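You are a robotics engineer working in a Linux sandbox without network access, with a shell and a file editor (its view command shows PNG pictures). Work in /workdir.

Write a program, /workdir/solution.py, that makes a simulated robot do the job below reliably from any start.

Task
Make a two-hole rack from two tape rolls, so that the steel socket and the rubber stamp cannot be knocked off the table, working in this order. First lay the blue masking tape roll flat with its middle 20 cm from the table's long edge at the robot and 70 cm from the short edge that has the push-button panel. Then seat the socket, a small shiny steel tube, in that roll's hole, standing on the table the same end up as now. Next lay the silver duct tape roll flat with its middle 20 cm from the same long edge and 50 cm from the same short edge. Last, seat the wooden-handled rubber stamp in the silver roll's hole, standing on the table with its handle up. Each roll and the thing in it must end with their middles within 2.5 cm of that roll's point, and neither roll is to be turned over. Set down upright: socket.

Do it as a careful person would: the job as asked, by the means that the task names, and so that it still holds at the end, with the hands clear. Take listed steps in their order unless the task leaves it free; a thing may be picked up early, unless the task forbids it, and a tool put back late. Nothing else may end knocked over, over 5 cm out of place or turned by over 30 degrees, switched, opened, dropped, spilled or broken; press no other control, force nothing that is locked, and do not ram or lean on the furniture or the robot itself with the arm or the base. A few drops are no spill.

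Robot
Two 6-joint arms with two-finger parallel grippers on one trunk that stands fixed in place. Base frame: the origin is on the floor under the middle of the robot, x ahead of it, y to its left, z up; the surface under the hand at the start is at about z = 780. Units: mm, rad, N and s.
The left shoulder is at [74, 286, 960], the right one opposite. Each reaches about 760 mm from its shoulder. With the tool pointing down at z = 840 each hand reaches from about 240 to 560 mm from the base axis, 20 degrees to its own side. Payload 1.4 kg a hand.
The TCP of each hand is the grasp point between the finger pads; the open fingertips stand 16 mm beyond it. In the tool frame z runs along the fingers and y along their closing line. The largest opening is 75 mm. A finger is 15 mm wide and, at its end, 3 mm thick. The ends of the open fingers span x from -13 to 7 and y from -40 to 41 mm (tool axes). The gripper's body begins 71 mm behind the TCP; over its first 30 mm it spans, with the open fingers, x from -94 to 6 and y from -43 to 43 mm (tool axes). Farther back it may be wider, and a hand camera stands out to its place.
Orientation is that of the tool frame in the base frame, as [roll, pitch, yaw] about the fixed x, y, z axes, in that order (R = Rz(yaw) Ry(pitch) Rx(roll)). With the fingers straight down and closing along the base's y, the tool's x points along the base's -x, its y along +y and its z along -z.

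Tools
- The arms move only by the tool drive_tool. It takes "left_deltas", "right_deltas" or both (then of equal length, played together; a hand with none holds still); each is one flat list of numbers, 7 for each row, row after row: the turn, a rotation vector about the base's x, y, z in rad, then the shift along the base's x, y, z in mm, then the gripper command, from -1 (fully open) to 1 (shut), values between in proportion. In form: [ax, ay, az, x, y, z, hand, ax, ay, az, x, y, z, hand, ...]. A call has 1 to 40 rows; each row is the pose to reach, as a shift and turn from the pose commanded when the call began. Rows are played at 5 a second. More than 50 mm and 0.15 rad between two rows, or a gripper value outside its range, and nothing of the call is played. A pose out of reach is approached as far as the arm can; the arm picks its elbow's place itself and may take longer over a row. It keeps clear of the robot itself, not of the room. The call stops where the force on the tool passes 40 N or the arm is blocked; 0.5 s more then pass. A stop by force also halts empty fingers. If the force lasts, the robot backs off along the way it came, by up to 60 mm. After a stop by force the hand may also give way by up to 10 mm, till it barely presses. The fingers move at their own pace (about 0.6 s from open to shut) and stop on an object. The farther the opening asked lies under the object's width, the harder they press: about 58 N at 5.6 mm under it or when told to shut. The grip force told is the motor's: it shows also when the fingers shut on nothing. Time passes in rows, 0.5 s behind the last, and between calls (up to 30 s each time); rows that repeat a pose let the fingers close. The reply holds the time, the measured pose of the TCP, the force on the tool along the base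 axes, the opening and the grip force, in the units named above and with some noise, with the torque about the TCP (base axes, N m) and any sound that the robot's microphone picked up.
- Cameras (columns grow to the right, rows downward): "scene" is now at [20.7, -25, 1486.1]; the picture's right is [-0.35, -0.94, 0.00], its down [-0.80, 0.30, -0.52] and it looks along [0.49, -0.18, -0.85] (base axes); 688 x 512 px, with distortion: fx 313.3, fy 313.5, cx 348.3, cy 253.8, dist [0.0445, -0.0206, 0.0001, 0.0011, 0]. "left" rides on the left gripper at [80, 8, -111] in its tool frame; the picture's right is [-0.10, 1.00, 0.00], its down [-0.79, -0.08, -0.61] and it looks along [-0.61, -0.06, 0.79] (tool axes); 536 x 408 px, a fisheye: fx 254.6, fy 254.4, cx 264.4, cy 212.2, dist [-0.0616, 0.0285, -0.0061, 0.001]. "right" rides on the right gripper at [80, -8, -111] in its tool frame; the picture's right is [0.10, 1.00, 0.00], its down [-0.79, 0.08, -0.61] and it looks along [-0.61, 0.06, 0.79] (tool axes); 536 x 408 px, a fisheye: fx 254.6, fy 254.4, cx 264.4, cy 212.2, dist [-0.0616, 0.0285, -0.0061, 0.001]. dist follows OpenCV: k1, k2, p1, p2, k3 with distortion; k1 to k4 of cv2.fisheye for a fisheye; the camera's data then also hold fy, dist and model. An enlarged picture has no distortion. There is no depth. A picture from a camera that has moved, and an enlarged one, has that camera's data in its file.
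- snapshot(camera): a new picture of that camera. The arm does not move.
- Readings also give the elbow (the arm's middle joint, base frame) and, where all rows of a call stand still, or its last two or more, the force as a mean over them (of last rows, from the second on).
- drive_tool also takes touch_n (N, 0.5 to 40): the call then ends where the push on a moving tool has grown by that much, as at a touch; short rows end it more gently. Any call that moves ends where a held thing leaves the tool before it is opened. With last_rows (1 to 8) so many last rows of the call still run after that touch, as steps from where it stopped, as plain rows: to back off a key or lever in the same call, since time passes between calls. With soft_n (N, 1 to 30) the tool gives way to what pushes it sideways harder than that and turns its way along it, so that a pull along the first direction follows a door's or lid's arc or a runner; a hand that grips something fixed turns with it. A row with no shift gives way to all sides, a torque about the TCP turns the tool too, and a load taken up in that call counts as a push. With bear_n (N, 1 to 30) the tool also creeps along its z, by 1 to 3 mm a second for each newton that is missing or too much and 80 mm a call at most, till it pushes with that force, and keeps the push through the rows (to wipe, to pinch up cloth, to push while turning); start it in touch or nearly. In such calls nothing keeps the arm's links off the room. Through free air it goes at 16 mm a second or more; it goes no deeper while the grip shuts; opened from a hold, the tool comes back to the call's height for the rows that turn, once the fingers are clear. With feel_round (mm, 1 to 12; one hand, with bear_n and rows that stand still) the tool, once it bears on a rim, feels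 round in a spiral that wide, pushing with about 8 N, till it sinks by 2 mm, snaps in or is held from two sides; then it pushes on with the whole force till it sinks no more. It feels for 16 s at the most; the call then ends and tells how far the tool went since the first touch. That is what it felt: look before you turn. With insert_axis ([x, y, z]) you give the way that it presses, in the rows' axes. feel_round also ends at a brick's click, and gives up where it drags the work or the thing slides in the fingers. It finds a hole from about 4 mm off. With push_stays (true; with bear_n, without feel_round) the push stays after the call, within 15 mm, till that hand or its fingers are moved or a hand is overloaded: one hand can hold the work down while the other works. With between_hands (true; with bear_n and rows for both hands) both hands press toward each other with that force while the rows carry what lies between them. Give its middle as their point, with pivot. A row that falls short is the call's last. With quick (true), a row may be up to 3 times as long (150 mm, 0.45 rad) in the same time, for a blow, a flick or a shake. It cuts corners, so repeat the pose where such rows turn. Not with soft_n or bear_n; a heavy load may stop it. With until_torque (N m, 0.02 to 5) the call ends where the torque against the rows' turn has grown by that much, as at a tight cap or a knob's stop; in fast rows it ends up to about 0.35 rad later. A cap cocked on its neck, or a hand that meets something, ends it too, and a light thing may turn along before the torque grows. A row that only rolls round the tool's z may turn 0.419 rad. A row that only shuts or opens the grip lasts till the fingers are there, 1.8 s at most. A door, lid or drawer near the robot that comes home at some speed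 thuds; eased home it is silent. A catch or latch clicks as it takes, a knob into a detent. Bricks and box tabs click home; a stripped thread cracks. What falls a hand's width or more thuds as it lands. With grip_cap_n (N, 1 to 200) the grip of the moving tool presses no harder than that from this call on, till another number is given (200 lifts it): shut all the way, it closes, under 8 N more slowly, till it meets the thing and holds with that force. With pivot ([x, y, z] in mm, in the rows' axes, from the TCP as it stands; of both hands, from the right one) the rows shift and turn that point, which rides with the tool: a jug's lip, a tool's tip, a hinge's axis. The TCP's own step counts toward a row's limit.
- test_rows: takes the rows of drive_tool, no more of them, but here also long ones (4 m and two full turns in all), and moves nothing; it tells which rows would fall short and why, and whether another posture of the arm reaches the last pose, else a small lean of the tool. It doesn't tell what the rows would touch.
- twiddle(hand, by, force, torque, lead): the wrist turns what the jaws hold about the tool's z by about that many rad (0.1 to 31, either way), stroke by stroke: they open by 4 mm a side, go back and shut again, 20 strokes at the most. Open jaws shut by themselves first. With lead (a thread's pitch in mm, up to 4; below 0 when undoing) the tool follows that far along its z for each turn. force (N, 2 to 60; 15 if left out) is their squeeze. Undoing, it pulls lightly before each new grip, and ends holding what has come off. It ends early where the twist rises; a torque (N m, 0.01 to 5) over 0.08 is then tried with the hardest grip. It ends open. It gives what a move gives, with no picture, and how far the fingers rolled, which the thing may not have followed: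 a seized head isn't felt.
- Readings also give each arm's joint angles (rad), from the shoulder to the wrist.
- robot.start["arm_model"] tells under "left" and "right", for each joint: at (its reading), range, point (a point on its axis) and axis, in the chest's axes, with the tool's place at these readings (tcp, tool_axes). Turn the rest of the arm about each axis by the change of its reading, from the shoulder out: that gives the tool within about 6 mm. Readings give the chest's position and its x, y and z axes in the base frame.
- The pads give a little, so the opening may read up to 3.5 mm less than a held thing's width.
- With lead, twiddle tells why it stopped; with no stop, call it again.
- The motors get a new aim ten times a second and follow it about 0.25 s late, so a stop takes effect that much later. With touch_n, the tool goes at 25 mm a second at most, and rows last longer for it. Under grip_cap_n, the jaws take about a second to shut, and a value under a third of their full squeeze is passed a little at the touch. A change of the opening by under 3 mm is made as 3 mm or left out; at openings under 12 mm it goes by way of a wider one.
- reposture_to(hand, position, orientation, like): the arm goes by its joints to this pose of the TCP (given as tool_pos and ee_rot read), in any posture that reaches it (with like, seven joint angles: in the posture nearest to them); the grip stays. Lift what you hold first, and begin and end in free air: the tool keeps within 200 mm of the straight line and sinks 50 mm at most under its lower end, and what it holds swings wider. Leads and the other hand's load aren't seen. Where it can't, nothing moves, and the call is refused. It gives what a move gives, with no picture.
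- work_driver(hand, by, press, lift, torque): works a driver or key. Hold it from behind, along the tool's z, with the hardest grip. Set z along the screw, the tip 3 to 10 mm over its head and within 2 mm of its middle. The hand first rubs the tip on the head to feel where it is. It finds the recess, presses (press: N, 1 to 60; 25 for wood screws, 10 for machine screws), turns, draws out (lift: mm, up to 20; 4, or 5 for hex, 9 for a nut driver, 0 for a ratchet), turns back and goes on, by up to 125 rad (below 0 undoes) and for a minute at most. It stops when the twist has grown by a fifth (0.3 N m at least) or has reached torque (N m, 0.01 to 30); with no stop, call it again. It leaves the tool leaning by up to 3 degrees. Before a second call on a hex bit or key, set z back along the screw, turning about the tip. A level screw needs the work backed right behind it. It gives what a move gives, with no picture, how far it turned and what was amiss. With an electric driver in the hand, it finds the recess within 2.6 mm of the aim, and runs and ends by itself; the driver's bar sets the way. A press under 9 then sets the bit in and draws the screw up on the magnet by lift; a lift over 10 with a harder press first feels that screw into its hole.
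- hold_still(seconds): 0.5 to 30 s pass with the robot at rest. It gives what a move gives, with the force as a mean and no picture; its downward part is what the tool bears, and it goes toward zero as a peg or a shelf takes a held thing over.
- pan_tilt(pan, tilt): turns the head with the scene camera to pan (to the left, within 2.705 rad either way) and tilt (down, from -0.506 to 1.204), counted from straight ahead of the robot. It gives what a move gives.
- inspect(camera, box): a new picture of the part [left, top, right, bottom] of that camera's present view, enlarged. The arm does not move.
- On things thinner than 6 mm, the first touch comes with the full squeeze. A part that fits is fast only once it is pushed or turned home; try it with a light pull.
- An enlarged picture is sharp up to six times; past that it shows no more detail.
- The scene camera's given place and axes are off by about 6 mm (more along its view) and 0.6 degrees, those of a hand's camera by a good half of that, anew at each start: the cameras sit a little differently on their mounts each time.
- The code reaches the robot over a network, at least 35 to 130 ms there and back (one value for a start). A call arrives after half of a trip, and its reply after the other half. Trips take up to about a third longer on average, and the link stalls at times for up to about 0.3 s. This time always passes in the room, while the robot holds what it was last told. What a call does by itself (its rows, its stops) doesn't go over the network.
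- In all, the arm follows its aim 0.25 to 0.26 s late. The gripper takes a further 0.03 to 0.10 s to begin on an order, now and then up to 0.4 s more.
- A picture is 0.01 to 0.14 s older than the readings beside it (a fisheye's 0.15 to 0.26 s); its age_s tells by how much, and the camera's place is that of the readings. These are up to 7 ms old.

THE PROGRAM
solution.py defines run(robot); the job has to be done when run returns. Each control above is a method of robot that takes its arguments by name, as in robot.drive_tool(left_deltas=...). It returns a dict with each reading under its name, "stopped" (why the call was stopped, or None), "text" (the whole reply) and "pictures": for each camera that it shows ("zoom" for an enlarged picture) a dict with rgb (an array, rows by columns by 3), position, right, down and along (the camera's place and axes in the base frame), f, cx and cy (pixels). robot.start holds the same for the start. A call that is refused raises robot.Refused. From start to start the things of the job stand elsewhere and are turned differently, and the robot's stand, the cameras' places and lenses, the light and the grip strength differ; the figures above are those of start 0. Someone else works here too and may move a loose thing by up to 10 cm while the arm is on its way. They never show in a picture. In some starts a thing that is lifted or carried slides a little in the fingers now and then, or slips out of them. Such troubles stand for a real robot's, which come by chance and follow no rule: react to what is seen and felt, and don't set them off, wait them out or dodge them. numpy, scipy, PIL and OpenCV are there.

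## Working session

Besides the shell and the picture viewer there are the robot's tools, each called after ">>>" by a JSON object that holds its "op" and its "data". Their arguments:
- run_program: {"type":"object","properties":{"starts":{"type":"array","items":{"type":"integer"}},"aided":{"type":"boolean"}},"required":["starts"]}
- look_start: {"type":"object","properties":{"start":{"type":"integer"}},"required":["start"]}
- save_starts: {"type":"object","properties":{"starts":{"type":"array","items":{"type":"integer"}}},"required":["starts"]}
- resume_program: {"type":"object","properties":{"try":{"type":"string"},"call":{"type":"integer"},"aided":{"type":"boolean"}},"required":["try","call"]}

Start 0 reads:
time: 0.0
left_tool_pos: [267.5, 59.8, 984.9]
left_ee_rot: [3.14, 0.01, 3.14]
left_contact_force: [0.0, 0.2, 0.2]
left_wrist_torque: [0.01, 0.01, 0.0]
left_grip_width: 74.9
left_grip_force: 0.0
left_joint angles: [0.766, 0.284, 0.0, 1.478, 1.374, 1.578, 0.764]
left_elbow: [128.0, 234.9, 1213.1]
right_tool_pos: [333.7, -205.6, 984.5]
right_ee_rot: [3.138, -0.014, -3.14]
right_contact_force: [-0.8, 1.1, 0.0]
right_wrist_torque: [-0.02, -0.01, 0.01]
right_grip_width: 74.9
right_grip_force: 0.0
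right_joint angles: [0.286, 0.239, 0.0, 1.543, 1.374, 1.564, 0.283]
right_elbow: [139.1, -277.2, 1216.8]
chest position: [0.2, 0.1, 960.0]
chest axes: [[1.0, -0.0002, 0.0], [0.0002, 1.0, 0.0], [0.0, 0.0, 1.0]]
head pan, tilt: [-0.36, 1.025]
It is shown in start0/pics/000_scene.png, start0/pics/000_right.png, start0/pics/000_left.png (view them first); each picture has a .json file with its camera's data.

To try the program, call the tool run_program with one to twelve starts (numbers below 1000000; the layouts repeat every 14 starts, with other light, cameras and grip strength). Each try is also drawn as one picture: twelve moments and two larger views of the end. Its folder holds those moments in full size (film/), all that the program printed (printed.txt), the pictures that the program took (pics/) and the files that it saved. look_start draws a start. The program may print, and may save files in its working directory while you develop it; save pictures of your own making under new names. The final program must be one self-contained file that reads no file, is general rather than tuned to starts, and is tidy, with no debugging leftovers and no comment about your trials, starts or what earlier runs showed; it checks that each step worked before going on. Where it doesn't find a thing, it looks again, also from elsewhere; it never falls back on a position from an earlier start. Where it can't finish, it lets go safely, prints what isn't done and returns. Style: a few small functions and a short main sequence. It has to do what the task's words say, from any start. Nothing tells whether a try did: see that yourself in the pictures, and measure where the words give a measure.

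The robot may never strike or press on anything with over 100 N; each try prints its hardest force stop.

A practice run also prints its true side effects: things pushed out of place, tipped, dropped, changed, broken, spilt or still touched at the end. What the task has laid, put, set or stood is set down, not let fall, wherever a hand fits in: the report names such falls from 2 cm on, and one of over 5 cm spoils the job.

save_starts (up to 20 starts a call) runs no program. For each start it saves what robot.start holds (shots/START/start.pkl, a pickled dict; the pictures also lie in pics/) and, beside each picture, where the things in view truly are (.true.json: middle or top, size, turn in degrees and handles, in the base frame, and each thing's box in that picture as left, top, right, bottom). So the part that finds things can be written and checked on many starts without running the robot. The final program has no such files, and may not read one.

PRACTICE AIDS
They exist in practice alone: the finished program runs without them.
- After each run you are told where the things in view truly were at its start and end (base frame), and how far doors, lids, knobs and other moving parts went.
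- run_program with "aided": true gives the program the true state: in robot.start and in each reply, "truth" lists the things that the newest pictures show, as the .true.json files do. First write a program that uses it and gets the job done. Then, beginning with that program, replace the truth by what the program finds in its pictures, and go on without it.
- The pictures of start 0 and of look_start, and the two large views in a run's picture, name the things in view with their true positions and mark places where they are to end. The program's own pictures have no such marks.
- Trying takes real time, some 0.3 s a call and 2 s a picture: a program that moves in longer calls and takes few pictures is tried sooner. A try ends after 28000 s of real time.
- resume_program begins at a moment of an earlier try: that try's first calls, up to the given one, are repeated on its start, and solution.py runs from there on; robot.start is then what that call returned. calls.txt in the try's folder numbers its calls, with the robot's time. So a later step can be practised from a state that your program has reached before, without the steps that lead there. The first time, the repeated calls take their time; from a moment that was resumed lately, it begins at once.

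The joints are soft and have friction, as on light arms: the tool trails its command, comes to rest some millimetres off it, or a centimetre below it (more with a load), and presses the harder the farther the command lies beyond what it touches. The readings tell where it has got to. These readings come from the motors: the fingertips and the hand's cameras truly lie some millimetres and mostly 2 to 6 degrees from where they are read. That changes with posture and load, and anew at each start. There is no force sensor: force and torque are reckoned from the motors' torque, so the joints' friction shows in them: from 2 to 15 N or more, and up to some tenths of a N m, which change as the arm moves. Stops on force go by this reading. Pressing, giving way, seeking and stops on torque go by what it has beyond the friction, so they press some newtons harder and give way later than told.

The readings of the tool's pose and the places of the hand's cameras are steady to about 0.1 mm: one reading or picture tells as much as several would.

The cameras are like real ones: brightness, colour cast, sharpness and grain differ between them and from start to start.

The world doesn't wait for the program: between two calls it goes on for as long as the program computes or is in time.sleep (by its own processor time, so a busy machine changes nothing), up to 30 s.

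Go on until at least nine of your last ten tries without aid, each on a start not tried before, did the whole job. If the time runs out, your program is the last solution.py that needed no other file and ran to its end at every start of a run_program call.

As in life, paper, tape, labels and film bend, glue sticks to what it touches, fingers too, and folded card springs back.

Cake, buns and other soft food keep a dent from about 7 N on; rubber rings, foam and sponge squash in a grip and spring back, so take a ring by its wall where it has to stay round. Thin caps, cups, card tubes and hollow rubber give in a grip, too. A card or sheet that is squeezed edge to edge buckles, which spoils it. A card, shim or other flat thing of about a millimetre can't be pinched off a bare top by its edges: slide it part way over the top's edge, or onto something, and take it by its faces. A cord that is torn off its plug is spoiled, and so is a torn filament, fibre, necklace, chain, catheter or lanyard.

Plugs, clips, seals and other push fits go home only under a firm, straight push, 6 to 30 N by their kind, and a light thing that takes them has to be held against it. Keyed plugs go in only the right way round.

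```bash
cd /workdir; ls -laR . | head -50; for f in start0/pics/*.json; do echo $f; cat $f; echo; done; nproc; free -g; python3 -c "import cv2, numpy, scipy; print(cv2.__version__, numpy.__version__, scipy.__version__)"; pip list 2>/dev/null
```

```text
.:
total 16
drwxr-xr-x  4 agent agent 4096 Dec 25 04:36 .
drwxr-xr-x 22 root  root  4096 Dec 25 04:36 ..
drwxr-xr-x  2 agent agent 4096 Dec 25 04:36 pics
drwxr-xr-x  3 agent agent 4096 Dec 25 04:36 start0

./pics:
total 8
drwxr-xr-x 2 agent agent 4096 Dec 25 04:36 .
drwxr-xr-x 4 agent agent 4096 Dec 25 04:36 ..

./start0:
total 12
drwxr-xr-x 3 agent agent 4096 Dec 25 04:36 .
drwxr-xr-x 4 agent agent 4096 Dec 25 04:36 ..
drwxr-xr-x 2 agent agent 4096 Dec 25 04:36 pics

./start0/pics:
total 1124
drwxr-xr-x 2 agent agent   4096 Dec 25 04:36 .
drwxr-xr-x 3 agent agent   4096 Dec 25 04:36 ..
-rw-r--r-- 1 agent agent    270 Jan  1  1970 000_left.json
-rw-r--r-- 1 agent agent 353213 Jan  1  1970 000_left.png
-rw-r--r-- 1 agent agent    273 Jan  1  1970 000_right.json
-rw-r--r-- 1 agent agent 302881 Jan  1  1970 000_right.png
-rw-r--r-- 1 agent agent    274 Jan  1  1970 000_scene.json
-rw-r--r-- 1 agent agent 468895 Jan  1  1970 000_scene.png
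start0/pics/000_left.json
{"position": [185.6, 67.7, 1094.3], "right": [0.0987, 0.9952, 0.0027], "down": [0.781, -0.0791, 0.6194], "along": [0.6166, -0.0589, -0.785], "f": 254.6, "cx": 264.4, "cy": 212.2, "fy": 254.4, "dist": [-0.0616, 0.0285, -0.0061, 0.001], "model": "fisheye", "age_s": 0.184}
start0/pics/000_right.json
{"position": [255.2, -214.3, 1096.6], "right": [-0.0996, 0.9951, 0.0058], "down": [0.7959, 0.0762, 0.6005], "along": [0.5971, 0.0644, -0.7996], "f": 254.6, "cx": 264.4, "cy": 212.2, "fy": 254.4, "dist": [-0.0616, 0.0285, -0.0061, 0.001], "model": "fisheye", "age_s": 0.224}
start0/pics/000_scene.json
{"position": [20.7, -25.0, 1486.1], "right": [-0.3513, -0.9363, 0.0], "down": [-0.7999, 0.3001, -0.5197], "along": [0.4866, -0.1826, -0.8543], "f": 313.3, "cx": 348.3, "cy": 253.8, "fy": 313.5, "dist": [0.0445, -0.0206, 0.0001, 0.0011, 0], "model": "radial", "age_s": 0.113}
2
               total        used        free      shared  buff/cache   available
Mem:               3           0           3           0           0           3
Swap:              0           0           0
4.12.0 2.3.5 1.16.1
```

View /workdir/start0/pics/000_scene.png

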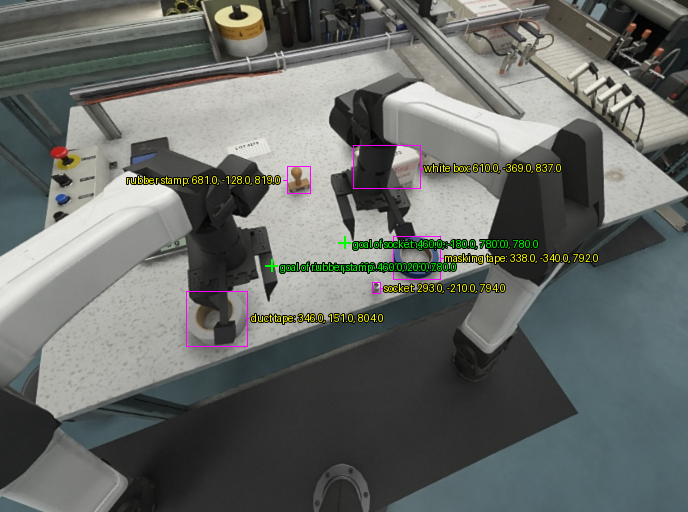

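View /workdir/start0/pics/000_right.png

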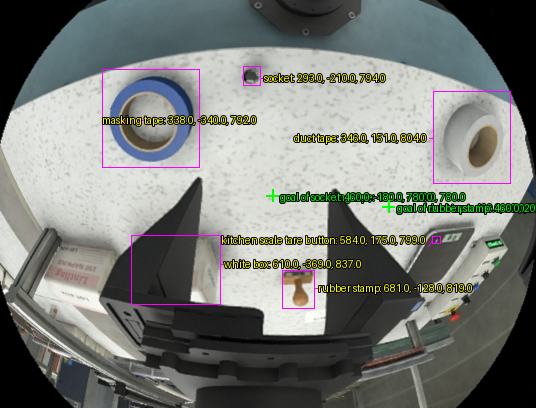

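View /workdir/start0/pics/000_left.png

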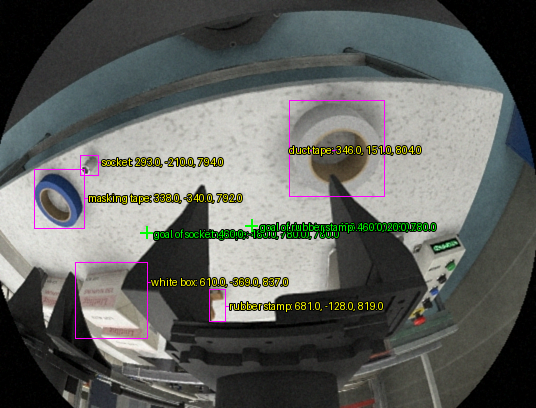

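>>> {"op": "save_starts", "data": {"starts": [0,1,2,3,4,5,6,7,8,9,10,11,12,13,14,15,16,17,18,19]}}

```text
shots/0: start.pkl, pics/000_scene.true.json, pics/000_right.true.json, pics/000_left.true.json
shots/1: start.pkl, pics/000_scene.true.json, pics/000_right.true.json, pics/000_left.true.json
shots/2: start.pkl, pics/000_scene.true.json, pics/000_right.true.json, pics/000_left.true.json
shots/3: start.pkl, pics/000_scene.true.json, pics/000_right.true.json, pics/000_left.true.json
shots/4: start.pkl, pics/000_scene.true.json, pics/000_right.true.json, pics/000_left.true.json
shots/5: start.pkl, pics/000_scene.true.json, pics/000_right.true.json, pics/000_left.true.json
shots/6: start.pkl, pics/000_scene.true.json, pics/000_right.true.json, pics/000_left.true.json
shots/7: start.pkl, pics/000_scene.true.json, pics/000_right.true.json, pics/000_left.true.json
shots/8: start.pkl, pics/000_scene.true.json, pics/000_right.true.json, pics/000_left.true.json
shots/9: start.pkl, pics/000_scene.true.json, pics/000_right.true.json, pics/000_left.true.json
shots/10: start.pkl, pics/000_scene.true.json, pics/000_right.true.json, pics/000_left.true.json
shots/11: start.pkl, pics/000_scene.true.json, pics/000_right.true.json, pics/000_left.true.json
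shots/12: start.pkl, pics/000_scene.true.json, pics/000_right.true.json, pics/000_left.true.json
shots/13: start.pkl, pics/000_scene.true.json, pics/000_right.true.json, pics/000_left.true.json
shots/14: start.pkl, pics/000_scene.true.json, pics/000_right.true.json, pics/000_left.true.json
shots/15: start.pkl, pics/000_scene.true.json, pics/000_right.true.json, pics/000_left.true.json
shots/16: start.pkl, pics/000_scene.true.json, pics/000_right.true.json, pics/000_left.true.json
shots/17: start.pkl, pics/000_scene.true.json, pics/000_right.true.json, pics/000_left.true.json
shots/18: start.pkl, pics/000_scene.true.json, pics/000_right.true.json, pics/000_left.true.json
shots/19: start.pkl, pics/000_scene.true.json, pics/000_right.true.json, pics/000_left.true.json
```

>>> {"op": "look_start", "data": {"start": 1}}

```text
time: 0.0
left_tool_pos: [266.0, 64.9, 1013.8]
left_ee_rot: [-3.141, 0.009, 3.137]
left_contact_force: [-0.8, 0.1, -0.5]
left_wrist_torque: [0.01, 0.01, -0.01]
left_grip_width: 75.0
left_grip_force: 0.1
left_joint angles: [0.757, 0.281, 0.0, 1.368, 1.487, 1.576, 0.752]
left_elbow: [128.0, 236.2, 1214.1]
right_tool_pos: [241.4, -485.7, 983.1]
right_ee_rot: [-3.129, -0.004, 3.136]
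right_contact_force: [-0.4, 0.4, 0.2]
right_wrist_torque: [0.0, 0.01, -0.01]
right_grip_width: 75.0
right_grip_force: 0.2
right_joint angles: [-0.682, 0.072, 0.0, 1.74, 1.325, 1.583, -0.677]
right_elbow: [90.1, -324.9, 1223.1]
chest position: [0.0, -0.0, 959.9]
chest axes: [[1.0, -0.0002, 0.0], [0.0002, 1.0, 0.0], [0.0, 0.0, 1.0]]
head pan, tilt: [-0.182, 1.096]
pictures: runs/002_start1/pics/000_scene.png, runs/002_start1/pics/000_right.png, runs/002_start1/pics/000_left.png
```

```bash
cd /workdir; cat shots/0/pics/000_scene.true.json; echo; python3 -c "
import pickle,json
s=pickle.load(open('shots/0/start.pkl','rb'))
for k,v in s.items():
    if k=='pictures':
        for c,p in v.items(): print(c,{a:(b if a!='rgb' else b.shape) for a,b in p.items()})
    else: print(k,':',v)
"
python3 - <<'E'
import json,pickle
for i in range(20):
    d={}
    for c in ['scene','left','right']:
        t=json.load(open(f'/workdir/shots/{i}/pics/000_{c}.true.json'))
        L=t if isinstance(t,list) else t.get('things',t)
        for o in L: d[o['name']]=o
    s=pickle.load(open(f'/workdir/shots/{i}/start.pkl','rb'))
    print(i,s['left_tool_pos'],s['right_tool_pos'],s['head pan, tilt'] if 'head pan, tilt' in s else '')
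    for k,o in d.items(): print('   ',{a:b for a,b in o.items() if a!='box'})
E
```

```text
{"time_s": 0.0, "things": [{"name": "masking tape", "centre": [338.0, -340.0, 792.0], "size": [112.0, 112.0, 25.0], "yaw": -30.0, "tilt": 0, "foot_top_z": [780.0, 805.0], "box": [393, 236, 440, 279]}, {"name": "white table front strip", "top": [385.0, -350.0, 780.0], "size": [1200.0, 240.0], "yaw": -90.0}, {"name": "socket", "centre": [293.0, -210.0, 794.0], "size": [19.0, 18.0, 28.0], "yaw": -99.0, "tilt": 0, "foot_top_z": [780.0, 808.0], "box": [372, 282, 380, 293]}, {"name": "duct tape", "centre": [346.0, 151.0, 804.0], "size": [115.0, 115.0, 48.0], "yaw": 148.0, "tilt": 0, "foot_top_z": [780.0, 828.0], "box": [186, 291, 247, 346]}, {"name": "rubber stamp", "centre": [681.0, -128.0, 819.0], "size": [62.0, 32.0, 78.0], "yaw": -90.0, "tilt": 0, "foot_top_z": [780.0, 858.0], "handles": [[681.0, -128.0, 841.0]], "box": [287, 166, 310, 193]}, {"name": "white box", "centre": [610.0, -369.0, 837.0], "size": [160.0, 95.0, 115.0], "yaw": -86.0, "tilt": 0, "foot_top_z": [780.0, 895.0], "box": [353, 145, 420, 188]}, {"name": "kitchen scale tare button", "centre": [584.0, 175.0, 799.0], "handles": [[584.0, 175.0, 801.0]], "moves": "slides", "axis": [0.0, 0.0, -1.0], "now": -0.0, "shut_open": [0.0, 2.0]}]}
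stopped : None
text : time: 0.0
left_tool_pos: [267.5, 59.8, 984.9]
left_ee_rot: [3.14, 0.01, 3.14]
left_contact_force: [0.0, 0.2, 0.2]
left_wrist_torque: [0.01, 0.01, 0.0]
left_grip_width: 74.9
left_grip_force: 0.0
left_joint angles: [0.766, 0.284, 0.0, 1.478, 1.374, 1.578, 0.764]
left_elbow: [128.0, 234.9, 1213.1]
right_tool_pos: [333.7, -205.6, 984.5]
right_ee_rot: [3.138, -0.014, -3.14]
right_contact_force: [-0.8, 1.1, 0.0]
right_wrist_torque: [-0.02, -0.01, 0.01]
right_grip_width: 74.9
right_grip_force: 0.0
right_joint angles: [0.286, 0.239, 0.0, 1.543, 1.374, 1.564, 0.283]
right_elbow: [139.1, -277.2, 1216.8]
chest position: [0.2, 0.1, 960.0]
chest axes: [[1.0, -0.0002, 0.0], [0.0002, 1.0, 0.0], [0.0, 0.0, 1.0]]
head pan, tilt: [-0.36, 1.025]
time : 0.0
left_tool_pos : [267.5, 59.8, 984.9]
left_ee_rot : [3.14, 0.01, 3.14]
left_contact_force : [0.0, 0.2, 0.2]
left_wrist_torque : [0.01, 0.01, 0.0]
left_grip_width : 74.9
left_grip_force : 0.0
left_joint angles : [0.766, 0.284, 0.0, 1.478, 1.374, 1.578, 0.764]
left_elbow : [128.0, 234.9, 1213.1]
right_tool_pos : [333.7, -205.6, 984.5]
right_ee_rot : [3.138, -0.014, -3.14]
right_contact_force : [-0.8, 1.1, 0.0]
right_wrist_torque : [-0.02, -0.01, 0.01]
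right_grip_width : 74.9
right_grip_force : 0.0
right_joint angles : [0.286, 0.239, 0.0, 1.543, 1.374, 1.564, 0.283]
right_elbow : [139.1, -277.2, 1216.8]
chest position : [0.2, 0.1, 960.0]
chest axes : [[1.0, -0.0002, 0.0], [0.0002, 1.0, 0.0], [0.0, 0.0, 1.0]]
head pan, tilt : [-0.36, 1.025]
scene {'position': array([  20.7,  -25. , 1486.1]), 'right': array([-0.3513, -0.9363,  0.    ]), 'down': array([-0.7999,  0.3001, -0.5197]), 'along': array([ 0.4866, -0.1826, -0.8543]), 'f': 313.3, 'cx': 348.3, 'cy': 253.8, 'fy': 313.5, 'dist': array([ 0.0445, -0.0206,  0.0001,  0.0011,  0.    ]), 'model': 'radial', 'age_s': 0.113, 'rgb': (512, 688, 3)}
right {'position': array([ 255.2, -214.3, 1096.6]), 'right': array([-0.0996,  0.9951,  0.0058]), 'down': array([0.7959, 0.0762, 0.6005]), 'along': array([ 0.5971,  0.0644, -0.7996]), 'f': 254.6, 'cx': 264.4, 'cy': 212.2, 'fy': 254.4, 'dist': array([-0.0616,  0.0285, -0.0061,  0.001 ]), 'model': 'fisheye', 'age_s': 0.224, 'rgb': (408, 536, 3)}
left {'position': array([ 185.6,   67.7, 1094.3]), 'right': array([0.0987, 0.9952, 0.0027]), 'down': array([ 0.781 , -0.0791,  0.6194]), 'along': array([ 0.6166, -0.0589, -0.785 ]), 'f': 254.6, 'cx': 264.4, 'cy': 212.2, 'fy': 254.4, 'dist': array([-0.0616,  0.0285, -0.0061,  0.001 ]), 'model': 'fisheye', 'age_s': 0.184, 'rgb': (408, 536, 3)}
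arm_model : {'left': {'at': [0.76585, 0.28501, 0.0, 1.4776, 1.3727, 1.5783, 0.76411], 'range': [[-2.58309, 3.01942], [-1.53589, 2.05949], [0.0, 0.0], [0.03491, 3.05433], [-1.53589, 1.53589], [0.03491, 3.10669], [-2.05949, 2.05949]], 'point': [[60.0, 300.0, -40.9], [74.4, 286.1, 0.0], [74.4, 286.1, 0.0], [127.9, 234.7, 253.3], [309.5, 60.0, 265.5], [338.3, 32.3, 191.8], [310.2, 59.8, 156.2]], 'axis': [[0.0, 0.0, -1.0], [0.6931, 0.7208, 0.0], [0.0, 0.0, 0.0], [0.6931, 0.7208, 0.0], [0.6931, 0.7208, 0.0], [0.7208, -0.6931, 0.0062], [-0.0096, -0.0011, 1.0]], 'slides': [False, False, False, False, False, False, False], 'tcp': [267.5, 60.0, 24.8], 'tool_axes': [[-1.0, 0.0016, -0.0096], [0.0016, 1.0, 0.0011], [0.0096, 0.0011, -1.0]]}, 'right': {'at': [0.28554, 0.23876, 0.0, 1.54252, 1.37323, 1.56329, 0.28344], 'range': [[-2.58309, 3.01942], [-1.53589, 2.05949], [0.0, 0.0], [0.03491, 3.05433], [-1.53589, 1.53589], [0.03491, 3.10669], [-2.05949, 2.05949]], 'point': [[60.0, -300.0, -40.9], [79.2, -294.3, 0.0], [79.2, -294.3, 0.0], [139.1, -276.8, 256.5], [381.0, -205.7, 264.0], [418.0, -194.9, 189.5], [379.6, -205.9, 154.7]], 'axis': [[0.0, 0.0, 1.0], [-0.2817, 0.9595, 0.0], [0.0, 0.0, 0.0], [-0.2817, 0.9595, 0.0], [-0.2817, 0.9595, 0.0], [-0.9594, -0.2816, 0.013], [-0.0146, 0.0036, -0.9999]], 'slides': [False, False, False, False, False, False, False], 'tcp': [333.7, -205.5, 24.3], 'tool_axes': [[-0.9999, -0.002, 0.0146], [-0.0019, 1.0, 0.0036], [-0.0146, 0.0036, -0.9999]]}}
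0 [267.5, 59.8, 984.9] [333.7, -205.6, 984.5] [-0.36, 1.025]
    {'name': 'masking tape', 'centre': [338.0, -340.0, 792.0], 'size': [112.0, 112.0, 25.0], 'yaw': -30.0, 'tilt': 0, 'foot_top_z': [780.0, 805.0]}
    {'name': 'white table front strip', 'top': [385.0, -350.0, 780.0], 'size': [1200.0, 240.0], 'yaw': -90.0}
    {'name': 'socket', 'centre': [293.0, -210.0, 794.0], 'size': [19.0, 18.0, 28.0], 'yaw': -99.0, 'tilt': 0, 'foot_top_z': [780.0, 808.0]}
    {'name': 'duct tape', 'centre': [346.0, 151.0, 804.0], 'size': [115.0, 115.0, 48.0], 'yaw': 148.0, 'tilt': 0, 'foot_top_z': [780.0, 828.0]}
    {'name': 'rubber stamp', 'centre': [681.0, -128.0, 819.0], 'size': [62.0, 32.0, 78.0], 'yaw': -90.0, 'tilt': 0, 'foot_top_z': [780.0, 858.0], 'handles': [[681.0, -128.0, 841.0]]}
    {'name': 'white box', 'centre': [610.0, -369.0, 837.0], 'size': [160.0, 95.0, 115.0], 'yaw': -86.0, 'tilt': 0, 'foot_top_z': [780.0, 895.0]}
    {'name': 'kitchen scale tare button', 'centre': [584.0, 175.0, 799.0], 'handles': [[584.0, 175.0, 801.0]], 'moves': 'slides', 'axis': [0.0, 0.0, -1.0], 'now': -0.0, 'shut_open': [0.0, 2.0]}
1 [266.0, 64.9, 1013.8] [241.4, -485.7, 983.1] [-0.182, 1.096]
    {'name': 'masking tape', 'centre': [459.0, -308.0, 792.0], 'size': [112.0, 112.0, 25.0], 'yaw': 114.0, 'tilt': 0, 'foot_top_z': [780.0, 805.0]}
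    {'name': 'white table front strip', 'top': [435.0, -300.0, 780.0], 'size': [1200.0, 240.0], 'yaw': -90.0}
    {'name': 'socket', 'centre': [365.0, -52.0, 794.0], 'size': [19.0, 18.0, 28.0], 'yaw': 9.0, 'tilt': 0, 'foot_top_z': [780.0, 808.0]}
    {'name': 'duct tape', 'centre': [535.0, 117.0, 804.0], 'size': [115.0, 115.0, 48.0], 'yaw': -92.0, 'tilt': 0, 'foot_top_z': [780.0, 828.0]}
    {'name': 'rubber stamp', 'centre': [679.0, -192.0, 819.0], 'size': [62.0, 32.0, 78.0], 'yaw': -90.0, 'tilt': 0, 'foot_top_z': [780.0, 858.0], 'handles': [[679.0, -192.0, 841.0]]}
2 [314.2, 109.5, 985.6] [316.1, -108.9, 984.8] [-0.021, 1.073]
    {'name': 'masking tape', 'centre': [361.0, -100.0, 792.0], 'size': [112.0, 112.0, 25.0], 'yaw': 110.0, 'tilt': 0, 'foot_top_z': [780.0, 805.0]}
    {'name': 'white table front strip', 'top': [385.0, -300.0, 780.0], 'size': [1200.0, 240.0], 'yaw': -90.0}
    {'name': 'socket', 'centre': [326.0, 15.0, 794.0], 'size': [19.0, 18.0, 28.0], 'yaw': -157.0, 'tilt': 0, 'foot_top_z': [780.0, 808.0]}
    {'name': 'duct tape', 'centre': [353.0, 147.0, 804.0], 'size': [115.0, 115.0, 48.0], 'yaw': 64.0, 'tilt': 0, 'foot_top_z': [780.0, 828.0]}
    {'name': 'rubber stamp', 'centre': [612.0, -8.0, 819.0], 'size': [62.0, 32.0, 78.0], 'yaw': -90.0, 'tilt': 0, 'foot_top_z': [780.0, 858.0], 'handles': [[612.0, -8.0, 841.0]]}
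    {'name': 'white box', 'centre': [610.0, -204.0, 837.0], 'size': [160.0, 95.0, 115.0], 'yaw': -86.0, 'tilt': 0, 'foot_top_z': [780.0, 895.0]}
    {'name': 'kitchen scale', 'centre': [670.0, 280.0, 789.0], 'size': [170.0, 220.0, 18.0], 'yaw': -90.0, 'tilt': 0, 'foot_top_z': [780.0, 798.0]}
3 [294.1, 159.2, 984.0] [260.4, -465.1, 982.5] [0.246, 1.164]
    {'name': 'masking tape', 'centre': [435.0, -252.0, 792.0], 'size': [112.0, 112.0, 25.0], 'yaw': 76.0, 'tilt': 0, 'foot_top_z': [780.0, 805.0]}
    {'name': 'white table front strip', 'top': [435.0, -300.0, 780.0], 'size': [1200.0, 240.0], 'yaw': -90.0}
    {'name': 'socket', 'centre': [415.0, 59.0, 794.0], 'size': [19.0, 18.0, 28.0], 'yaw': 28.0, 'tilt': 0, 'foot_top_z': [780.0, 808.0]}
    {'name': 'duct tape', 'centre': [435.0, 231.0, 804.0], 'size': [115.0, 115.0, 48.0], 'yaw': -73.0, 'tilt': 0, 'foot_top_z': [780.0, 828.0]}
    {'name': 'rubber stamp', 'centre': [701.0, -88.0, 819.0], 'size': [62.0, 32.0, 78.0], 'yaw': -90.0, 'tilt': 0, 'foot_top_z': [780.0, 858.0], 'handles': [[701.0, -88.0, 841.0]]}
    {'name': 'white box', 'centre': [680.0, -450.0, 837.0], 'size': [160.0, 95.0, 115.0], 'yaw': -97.0, 'tilt': 0, 'foot_top_z': [780.0, 895.0]}
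4 [286.9, 170.5, 984.8] [273.1, -450.1, 982.2] [-0.026, 1.065]
    {'name': 'masking tape', 'centre': [458.0, -267.0, 792.0], 'size': [112.0, 112.0, 25.0], 'yaw': 114.0, 'tilt': 0, 'foot_top_z': [780.0, 805.0]}
    {'name': 'white table front strip', 'top': [485.0, -300.0, 780.0], 'size': [1200.0, 240.0], 'yaw': -90.0}
    {'name': 'socket', 'centre': [515.0, 144.0, 794.0], 'size': [19.0, 18.0, 28.0], 'yaw': -14.0, 'tilt': 0, 'foot_top_z': [780.0, 808.0]}
    {'name': 'duct tape', 'centre': [482.0, 289.0, 804.0], 'size': [115.0, 115.0, 48.0], 'yaw': 112.0, 'tilt': 0, 'foot_top_z': [780.0, 828.0]}
    {'name': 'rubber stamp', 'centre': [681.0, 82.0, 819.0], 'size': [62.0, 32.0, 78.0], 'yaw': -90.0, 'tilt': 0, 'foot_top_z': [780.0, 858.0], 'handles': [[681.0, 82.0, 841.0]]}
    {'name': 'kitchen scale tare button', 'centre': [684.0, 225.0, 799.0], 'handles': [[684.0, 225.0, 801.0]], 'moves': 'slides', 'axis': [0.0, 0.0, -1.0], 'now': -0.0, 'shut_open': [0.0, 2.0]}
5 [309.4, 123.4, 985.2] [253.2, -476.4, 982.8] [-0.052, 0.789]
    {'name': 'masking tape', 'centre': [507.0, -202.0, 792.0], 'size': [112.0, 112.0, 25.0], 'yaw': 17.0, 'tilt': 0, 'foot_top_z': [780.0, 805.0]}
    {'name': 'white table front strip', 'top': [485.0, -350.0, 780.0], 'size': [1200.0, 240.0], 'yaw': -90.0}
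    {'name': 'socket', 'centre': [488.0, -62.0, 794.0], 'size': [19.0, 18.0, 28.0], 'yaw': -61.0, 'tilt': 0, 'foot_top_z': [780.0, 808.0]}
    {'name': 'duct tape', 'centre': [461.0, 192.0, 804.0], 'size': [115.0, 115.0, 48.0], 'yaw': 130.0, 'tilt': 0, 'foot_top_z': [780.0, 828.0]}
    {'name': 'rubber stamp', 'centre': [697.0, -33.0, 819.0], 'size': [62.0, 32.0, 78.0], 'yaw': -90.0, 'tilt': 0, 'foot_top_z': [780.0, 858.0], 'handles': [[697.0, -33.0, 841.0]]}
6 [300.0, 255.5, 1011.9] [293.1, -413.5, 982.9] [0.319, 0.838]
    {'name': 'masking tape', 'centre': [417.0, 0.0, 792.0], 'size': [112.0, 112.0, 25.0], 'yaw': -79.0, 'tilt': 0, 'foot_top_z': [780.0, 805.0]}
    {'name': 'white table front strip', 'top': [485.0, -250.0, 780.0], 'size': [1200.0, 240.0], 'yaw': -90.0}
    {'name': 'socket', 'centre': [560.0, 140.0, 794.0], 'size': [19.0, 18.0, 28.0], 'yaw': -127.0, 'tilt': 0, 'foot_top_z': [780.0, 808.0]}
    {'name': 'duct tape', 'centre': [469.0, 311.0, 804.0], 'size': [115.0, 115.0, 48.0], 'yaw': 65.0, 'tilt': 0, 'foot_top_z': [780.0, 828.0]}
    {'name': 'rubber stamp', 'centre': [628.0, 243.0, 819.0], 'size': [62.0, 32.0, 78.0], 'yaw': -90.0, 'tilt': 0, 'foot_top_z': [780.0, 858.0], 'handles': [[628.0, 243.0, 841.0]]}
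7 [297.7, 149.8, 984.6] [274.2, -452.5, 983.0] [0.119, 1.122]
    {'name': 'masking tape', 'centre': [493.0, -279.0, 792.0], 'size': [112.0, 112.0, 25.0], 'yaw': 30.0, 'tilt': 0, 'foot_top_z': [780.0, 805.0]}
    {'name': 'white table front strip', 'top': [435.0, -300.0, 780.0], 'size': [1200.0, 240.0], 'yaw': -90.0}
    {'name': 'socket', 'centre': [430.0, 163.0, 794.0], 'size': [19.0, 18.0, 28.0], 'yaw': 116.0, 'tilt': 0, 'foot_top_z': [780.0, 808.0]}
    {'name': 'duct tape', 'centre': [491.0, 264.0, 804.0], 'size': [115.0, 115.0, 48.0], 'yaw': 163.0, 'tilt': 0, 'foot_top_z': [780.0, 828.0]}
    {'name': 'rubber stamp', 'centre': [686.0, 69.0, 819.0], 'size': [62.0, 32.0, 78.0], 'yaw': -90.0, 'tilt': 0, 'foot_top_z': [780.0, 858.0], 'handles': [[686.0, 69.0, 841.0]]}
    {'name': 'white box', 'centre': [680.0, -380.0, 837.0], 'size': [160.0, 95.0, 115.0], 'yaw': -97.0, 'tilt': 0, 'foot_top_z': [780.0, 895.0]}
8 [255.2, 99.8, 1012.0] [240.2, -487.1, 982.9] [-0.3, 1.091]
    {'name': 'masking tape', 'centre': [482.0, -258.0, 792.0], 'size': [112.0, 112.0, 25.0], 'yaw': 112.0, 'tilt': 0, 'foot_top_z': [780.0, 805.0]}
    {'name': 'white table front strip', 'top': [435.0, -350.0, 780.0], 'size': [1200.0, 240.0], 'yaw': -90.0}
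    {'name': 'socket', 'centre': [333.0, -87.0, 794.0], 'size': [19.0, 18.0, 28.0], 'yaw': 131.0, 'tilt': 0, 'foot_top_z': [780.0, 808.0]}
    {'name': 'duct tape', 'centre': [419.0, 164.0, 804.0], 'size': [115.0, 115.0, 48.0], 'yaw': -179.0, 'tilt': 0, 'foot_top_z': [780.0, 828.0]}
    {'name': 'rubber stamp', 'centre': [672.0, -120.0, 819.0], 'size': [62.0, 32.0, 78.0], 'yaw': -90.0, 'tilt': 0, 'foot_top_z': [780.0, 858.0], 'handles': [[672.0, -120.0, 841.0]]}
9 [296.8, 150.8, 984.8] [267.6, -59.2, 1007.6] [0.056, 0.897]
    {'name': 'masking tape', 'centre': [350.0, -243.0, 792.0], 'size': [112.0, 112.0, 25.0], 'yaw': 114.0, 'tilt': 0, 'foot_top_z': [780.0, 805.0]}
    {'name': 'white table front strip', 'top': [385.0, -250.0, 780.0], 'size': [1200.0, 240.0], 'yaw': -90.0}
    {'name': 'socket', 'centre': [388.0, 97.0, 794.0], 'size': [19.0, 18.0, 28.0], 'yaw': 157.0, 'tilt': 0, 'foot_top_z': [780.0, 808.0]}
    {'name': 'duct tape', 'centre': [420.0, 294.0, 804.0], 'size': [115.0, 115.0, 48.0], 'yaw': -144.0, 'tilt': 0, 'foot_top_z': [780.0, 828.0]}
    {'name': 'rubber stamp', 'centre': [669.0, 48.0, 819.0], 'size': [62.0, 32.0, 78.0], 'yaw': -90.0, 'tilt': 0, 'foot_top_z': [780.0, 858.0], 'handles': [[669.0, 48.0, 841.0]]}
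    {'name': 'white box', 'centre': [610.0, -168.0, 837.0], 'size': [160.0, 95.0, 115.0], 'yaw': -86.0, 'tilt': 0, 'foot_top_z': [780.0, 895.0]}
10 [336.3, 208.2, 984.3] [281.6, -434.1, 981.4] [0.168, 0.995]
    {'name': 'masking tape', 'centre': [514.0, -192.0, 792.0], 'size': [112.0, 112.0, 25.0], 'yaw': 128.0, 'tilt': 0, 'foot_top_z': [780.0, 805.0]}
    {'name': 'white table front strip', 'top': [435.0, -250.0, 780.0], 'size': [1200.0, 240.0], 'yaw': -90.0}
    {'name': 'socket', 'centre': [366.0, 82.0, 794.0], 'size': [19.0, 18.0, 28.0], 'yaw': -76.0, 'tilt': 0, 'foot_top_z': [780.0, 808.0]}
    {'name': 'duct tape', 'centre': [435.0, 291.0, 804.0], 'size': [115.0, 115.0, 48.0], 'yaw': 90.0, 'tilt': 0, 'foot_top_z': [780.0, 828.0]}
    {'name': 'rubber stamp', 'centre': [658.0, 127.0, 819.0], 'size': [62.0, 32.0, 78.0], 'yaw': -90.0, 'tilt': 0, 'foot_top_z': [780.0, 858.0], 'handles': [[658.0, 127.0, 841.0]]}
    {'name': 'kitchen scale tare button', 'centre': [634.0, 275.0, 799.0], 'handles': [[634.0, 275.0, 801.0]], 'moves': 'slides', 'axis': [0.0, 0.0, -1.0], 'now': -0.0, 'shut_open': [0.0, 2.0]}
    {'name': 'white box', 'centre': [680.0, -308.0, 837.0], 'size': [160.0, 95.0, 115.0], 'yaw': -97.0, 'tilt': 0, 'foot_top_z': [780.0, 895.0]}
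    {'name': 'kitchen scale', 'centre': [720.0, 330.0, 789.0], 'size': [170.0, 220.0, 18.0], 'yaw': -90.0, 'tilt': 0, 'foot_top_z': [780.0, 798.0]}
11 [296.9, 149.8, 984.6] [310.0, -123.3, 985.2] [0.082, 1.086]
    {'name': 'masking tape', 'centre': [403.0, -297.0, 792.0], 'size': [112.0, 112.0, 25.0], 'yaw': 63.0, 'tilt': 0, 'foot_top_z': [780.0, 805.0]}
    {'name': 'white table front strip', 'top': [435.0, -300.0, 780.0], 'size': [1200.0, 240.0], 'yaw': -90.0}
    {'name': 'socket', 'centre': [399.0, 15.0, 794.0], 'size': [19.0, 18.0, 28.0], 'yaw': -57.0, 'tilt': 0, 'foot_top_z': [780.0, 808.0]}
    {'name': 'duct tape', 'centre': [359.0, 268.0, 804.0], 'size': [115.0, 115.0, 48.0], 'yaw': -168.0, 'tilt': 0, 'foot_top_z': [780.0, 828.0]}
    {'name': 'rubber stamp', 'centre': [748.0, 114.0, 819.0], 'size': [62.0, 32.0, 78.0], 'yaw': -90.0, 'tilt': 0, 'foot_top_z': [780.0, 858.0], 'handles': [[748.0, 114.0, 841.0]]}
    {'name': 'white box', 'centre': [660.0, -230.0, 837.0], 'size': [160.0, 95.0, 115.0], 'yaw': -86.0, 'tilt': 0, 'foot_top_z': [780.0, 895.0]}
12 [304.2, 134.7, 984.9] [302.3, -136.2, 984.2] [0.073, 0.951]
    {'name': 'masking tape', 'centre': [417.0, -316.0, 792.0], 'size': [112.0, 112.0, 25.0], 'yaw': 18.0, 'tilt': 0, 'foot_top_z': [780.0, 805.0]}
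    {'name': 'white table front strip', 'top': [435.0, -300.0, 780.0], 'size': [1200.0, 240.0], 'yaw': -90.0}
    {'name': 'socket', 'centre': [467.0, 6.0, 794.0], 'size': [19.0, 18.0, 28.0], 'yaw': 120.0, 'tilt': 0, 'foot_top_z': [780.0, 808.0]}
    {'name': 'duct tape', 'centre': [383.0, 237.0, 804.0], 'size': [115.0, 115.0, 48.0], 'yaw': -111.0, 'tilt': 0, 'foot_top_z': [780.0, 828.0]}
    {'name': 'rubber stamp', 'centre': [649.0, 131.0, 819.0], 'size': [62.0, 32.0, 78.0], 'yaw': -90.0, 'tilt': 0, 'foot_top_z': [780.0, 858.0], 'handles': [[649.0, 131.0, 841.0]]}
    {'name': 'kitchen scale tare button', 'centre': [634.0, 225.0, 799.0], 'handles': [[634.0, 225.0, 801.0]], 'moves': 'slides', 'axis': [0.0, 0.0, -1.0], 'now': -0.0, 'shut_open': [0.0, 2.0]}
    {'name': 'white box', 'centre': [660.0, -188.0, 837.0], 'size': [160.0, 95.0, 115.0], 'yaw': -86.0, 'tilt': 0, 'foot_top_z': [780.0, 895.0]}
13 [293.9, 156.1, 984.5] [306.1, -130.6, 1013.9] [-0.202, 0.942]
    {'name': 'masking tape', 'centre': [439.0, -138.0, 792.0], 'size': [112.0, 112.0, 25.0], 'yaw': -160.0, 'tilt': 0, 'foot_top_z': [780.0, 805.0]}
    {'name': 'white table front strip', 'top': [435.0, -350.0, 780.0], 'size': [1200.0, 240.0], 'yaw': -90.0}
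    {'name': 'socket', 'centre': [413.0, 63.0, 794.0], 'size': [19.0, 18.0, 28.0], 'yaw': -43.0, 'tilt': 0, 'foot_top_z': [780.0, 808.0]}
    {'name': 'duct tape', 'centre': [531.0, 236.0, 804.0], 'size': [115.0, 115.0, 48.0], 'yaw': 6.0, 'tilt': 0, 'foot_top_z': [780.0, 828.0]}
    {'name': 'rubber stamp', 'centre': [660.0, 8.0, 819.0], 'size': [62.0, 32.0, 78.0], 'yaw': -90.0, 'tilt': 0, 'foot_top_z': [780.0, 858.0], 'handles': [[660.0, 8.0, 841.0]]}
    {'name': 'kitchen scale tare button', 'centre': [634.0, 175.0, 799.0], 'handles': [[634.0, 175.0, 801.0]], 'moves': 'slides', 'axis': [0.0, 0.0, -1.0], 'now': -0.0, 'shut_open': [0.0, 2.0]}
    {'name': 'white box', 'centre': [660.0, -216.0, 837.0], 'size': [160.0, 95.0, 115.0], 'yaw': -86.0, 'tilt': 0, 'foot_top_z': [780.0, 895.0]}
14 [270.8, 41.8, 985.0] [323.8, -221.1, 984.4] [-0.112, 1.056]
    {'name': 'masking tape', 'centre': [338.0, -340.0, 792.0], 'size': [112.0, 112.0, 25.0], 'yaw': -30.0, 'tilt': 0, 'foot_top_z': [780.0, 805.0]}
    {'name': 'white table front strip', 'top': [385.0, -350.0, 780.0], 'size': [1200.0, 240.0], 'yaw': -90.0}
    {'name': 'socket', 'centre': [293.0, -210.0, 794.0], 'size': [19.0, 18.0, 28.0], 'yaw': -99.0, 'tilt': 0, 'foot_top_z': [780.0, 808.0]}
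    {'name': 'duct tape', 'centre': [346.0, 151.0, 804.0], 'size': [115.0, 115.0, 48.0], 'yaw': 148.0, 'tilt': 0, 'foot_top_z': [780.0, 828.0]}
    {'name': 'rubber stamp', 'centre': [681.0, -128.0, 819.0], 'size': [62.0, 32.0, 78.0], 'yaw': -90.0, 'tilt': 0, 'foot_top_z': [780.0, 858.0], 'handles': [[681.0, -128.0, 841.0]]}
    {'name': 'white box', 'centre': [610.0, -369.0, 837.0], 'size': [160.0, 95.0, 115.0], 'yaw': -86.0, 'tilt': 0, 'foot_top_z': [780.0, 895.0]}
    {'name': 'kitchen scale tare button', 'centre': [584.0, 175.0, 799.0], 'handles': [[584.0, 175.0, 801.0]], 'moves': 'slides', 'axis': [0.0, 0.0, -1.0], 'now': -0.0, 'shut_open': [0.0, 2.0]}
15 [310.7, 118.3, 985.0] [241.4, -485.4, 983.5] [-0.066, 1.063]
    {'name': 'masking tape', 'centre': [459.0, -308.0, 792.0], 'size': [112.0, 112.0, 25.0], 'yaw': 114.0, 'tilt': 0, 'foot_top_z': [780.0, 805.0]}
    {'name': 'white table front strip', 'top': [435.0, -300.0, 780.0], 'size': [1200.0, 240.0], 'yaw': -90.0}
    {'name': 'socket', 'centre': [365.0, -52.0, 794.0], 'size': [19.0, 18.0, 28.0], 'yaw': 9.0, 'tilt': 0, 'foot_top_z': [780.0, 808.0]}
    {'name': 'duct tape', 'centre': [535.0, 117.0, 804.0], 'size': [115.0, 115.0, 48.0], 'yaw': -92.0, 'tilt': 0, 'foot_top_z': [780.0, 828.0]}
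    {'name': 'rubber stamp', 'centre': [679.0, -192.0, 819.0], 'size': [62.0, 32.0, 78.0], 'yaw': -90.0, 'tilt': 0, 'foot_top_z': [780.0, 858.0], 'handles': [[679.0, -192.0, 841.0]]}
    {'name': 'kitchen scale tare button', 'centre': [634.0, 225.0, 799.0], 'handles': [[634.0, 225.0, 801.0]], 'moves': 'slides', 'axis': [0.0, 0.0, -1.0], 'now': -0.0, 'shut_open': [0.0, 2.0]}
16 [316.2, 112.7, 984.9] [265.0, -457.1, 1007.7] [0.403, 1.058]
    {'name': 'masking tape', 'centre': [361.0, -100.0, 792.0], 'size': [112.0, 112.0, 25.0], 'yaw': 110.0, 'tilt': 0, 'foot_top_z': [780.0, 805.0]}
    {'name': 'white table front strip', 'top': [385.0, -300.0, 780.0], 'size': [1200.0, 240.0], 'yaw': -90.0}
    {'name': 'socket', 'centre': [326.0, 15.0, 794.0], 'size': [19.0, 18.0, 28.0], 'yaw': -157.0, 'tilt': 0, 'foot_top_z': [780.0, 808.0]}
    {'name': 'duct tape', 'centre': [353.0, 147.0, 804.0], 'size': [115.0, 115.0, 48.0], 'yaw': 64.0, 'tilt': 0, 'foot_top_z': [780.0, 828.0]}
    {'name': 'rubber stamp', 'centre': [612.0, -8.0, 819.0], 'size': [62.0, 32.0, 78.0], 'yaw': -90.0, 'tilt': 0, 'foot_top_z': [780.0, 858.0], 'handles': [[612.0, -8.0, 841.0]]}
    {'name': 'white box', 'centre': [630.0, -424.0, 837.0], 'size': [160.0, 95.0, 115.0], 'yaw': -97.0, 'tilt': 0, 'foot_top_z': [780.0, 895.0]}
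    {'name': 'kitchen scale', 'centre': [670.0, 280.0, 789.0], 'size': [170.0, 220.0, 18.0], 'yaw': -90.0, 'tilt': 0, 'foot_top_z': [780.0, 798.0]}
17 [259.1, 82.7, 1019.4] [317.1, -106.0, 984.5] [-0.133, 1.004]
    {'name': 'masking tape', 'centre': [435.0, -252.0, 792.0], 'size': [112.0, 112.0, 25.0], 'yaw': 76.0, 'tilt': 0, 'foot_top_z': [780.0, 805.0]}
    {'name': 'white table front strip', 'top': [435.0, -300.0, 780.0], 'size': [1200.0, 240.0], 'yaw': -90.0}
    {'name': 'socket', 'centre': [415.0, 59.0, 794.0], 'size': [19.0, 18.0, 28.0], 'yaw': 28.0, 'tilt': 0, 'foot_top_z': [780.0, 808.0]}
    {'name': 'duct tape', 'centre': [435.0, 231.0, 804.0], 'size': [115.0, 115.0, 48.0], 'yaw': -73.0, 'tilt': 0, 'foot_top_z': [780.0, 828.0]}
    {'name': 'rubber stamp', 'centre': [701.0, -88.0, 819.0], 'size': [62.0, 32.0, 78.0], 'yaw': -90.0, 'tilt': 0, 'foot_top_z': [780.0, 858.0], 'handles': [[701.0, -88.0, 841.0]]}
    {'name': 'white box', 'centre': [660.0, -230.0, 837.0], 'size': [160.0, 95.0, 115.0], 'yaw': -86.0, 'tilt': 0, 'foot_top_z': [780.0, 895.0]}
18 [301.8, 138.9, 984.9] [273.5, -450.7, 981.9] [0.019, 0.764]
    {'name': 'masking tape', 'centre': [458.0, -267.0, 792.0], 'size': [112.0, 112.0, 25.0], 'yaw': 114.0, 'tilt': 0, 'foot_top_z': [780.0, 805.0]}
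    {'name': 'white table front strip', 'top': [485.0, -300.0, 780.0], 'size': [1200.0, 240.0], 'yaw': -90.0}
    {'name': 'socket', 'centre': [515.0, 144.0, 794.0], 'size': [19.0, 18.0, 28.0], 'yaw': -14.0, 'tilt': 0, 'foot_top_z': [780.0, 808.0]}
    {'name': 'duct tape', 'centre': [482.0, 289.0, 804.0], 'size': [115.0, 115.0, 48.0], 'yaw': 112.0, 'tilt': 0, 'foot_top_z': [780.0, 828.0]}
    {'name': 'rubber stamp', 'centre': [681.0, 82.0, 819.0], 'size': [62.0, 32.0, 78.0], 'yaw': -90.0, 'tilt': 0, 'foot_top_z': [780.0, 858.0], 'handles': [[681.0, 82.0, 841.0]]}
19 [257.3, 89.8, 1010.0] [253.6, -476.7, 983.3] [0.136, 0.846]
    {'name': 'masking tape', 'centre': [507.0, -202.0, 792.0], 'size': [112.0, 112.0, 25.0], 'yaw': 17.0, 'tilt': 0, 'foot_top_z': [780.0, 805.0]}
    {'name': 'white table front strip', 'top': [485.0, -350.0, 780.0], 'size': [1200.0, 240.0], 'yaw': -90.0}
    {'name': 'socket', 'centre': [488.0, -62.0, 794.0], 'size': [19.0, 18.0, 28.0], 'yaw': -61.0, 'tilt': 0, 'foot_top_z': [780.0, 808.0]}
    {'name': 'duct tape', 'centre': [461.0, 192.0, 804.0], 'size': [115.0, 115.0, 48.0], 'yaw': 130.0, 'tilt': 0, 'foot_top_z': [780.0, 828.0]}
    {'name': 'rubber stamp', 'centre': [697.0, -33.0, 819.0], 'size': [62.0, 32.0, 78.0], 'yaw': -90.0, 'tilt': 0, 'foot_top_z': [780.0, 858.0], 'handles': [[697.0, -33.0, 841.0]]}
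```

```bash
cd /workdir; mkdir -p dev; cat > dev/mont.py <<'E'
import cv2, numpy as np, sys
def mont(files, out, cols=2, scale=1.0):
    ims=[cv2.imread(f) if isinstance(f,str) else f for f in files]
    ims=[cv2.resize(i,None,fx=scale,fy=scale,interpolation=cv2.INTER_AREA if scale<1 else cv2.INTER_CUBIC) for i in ims]
    h=max(i.shape[0] for i in ims); w=max(i.shape[1] for i in ims)
    rows=(len(ims)+cols-1)//cols
    M=np.zeros((rows*h,cols*w,3),np.uint8)
    for k,i in enumerate(ims):
        M[(k//cols)*h:(k//cols)*h+i.shape[0],(k%cols)*w:(k%cols)*w+i.shape[1]]=i
    cv2.imwrite(out,M)
if __name__=='__main__':
    mont(sys.argv[4:],sys.argv[1],int(sys.argv[2]),float(sys.argv[3]))
E
python3 dev/mont.py dev/m1.png 2 1 shots/{1,2,3,4,5,6}/pics/000_scene.png
python3 dev/mont.py dev/m2.png 2 1 shots/{7,8,9,10,11,12}/pics/000_scene.png
```

```text
(no output)
```

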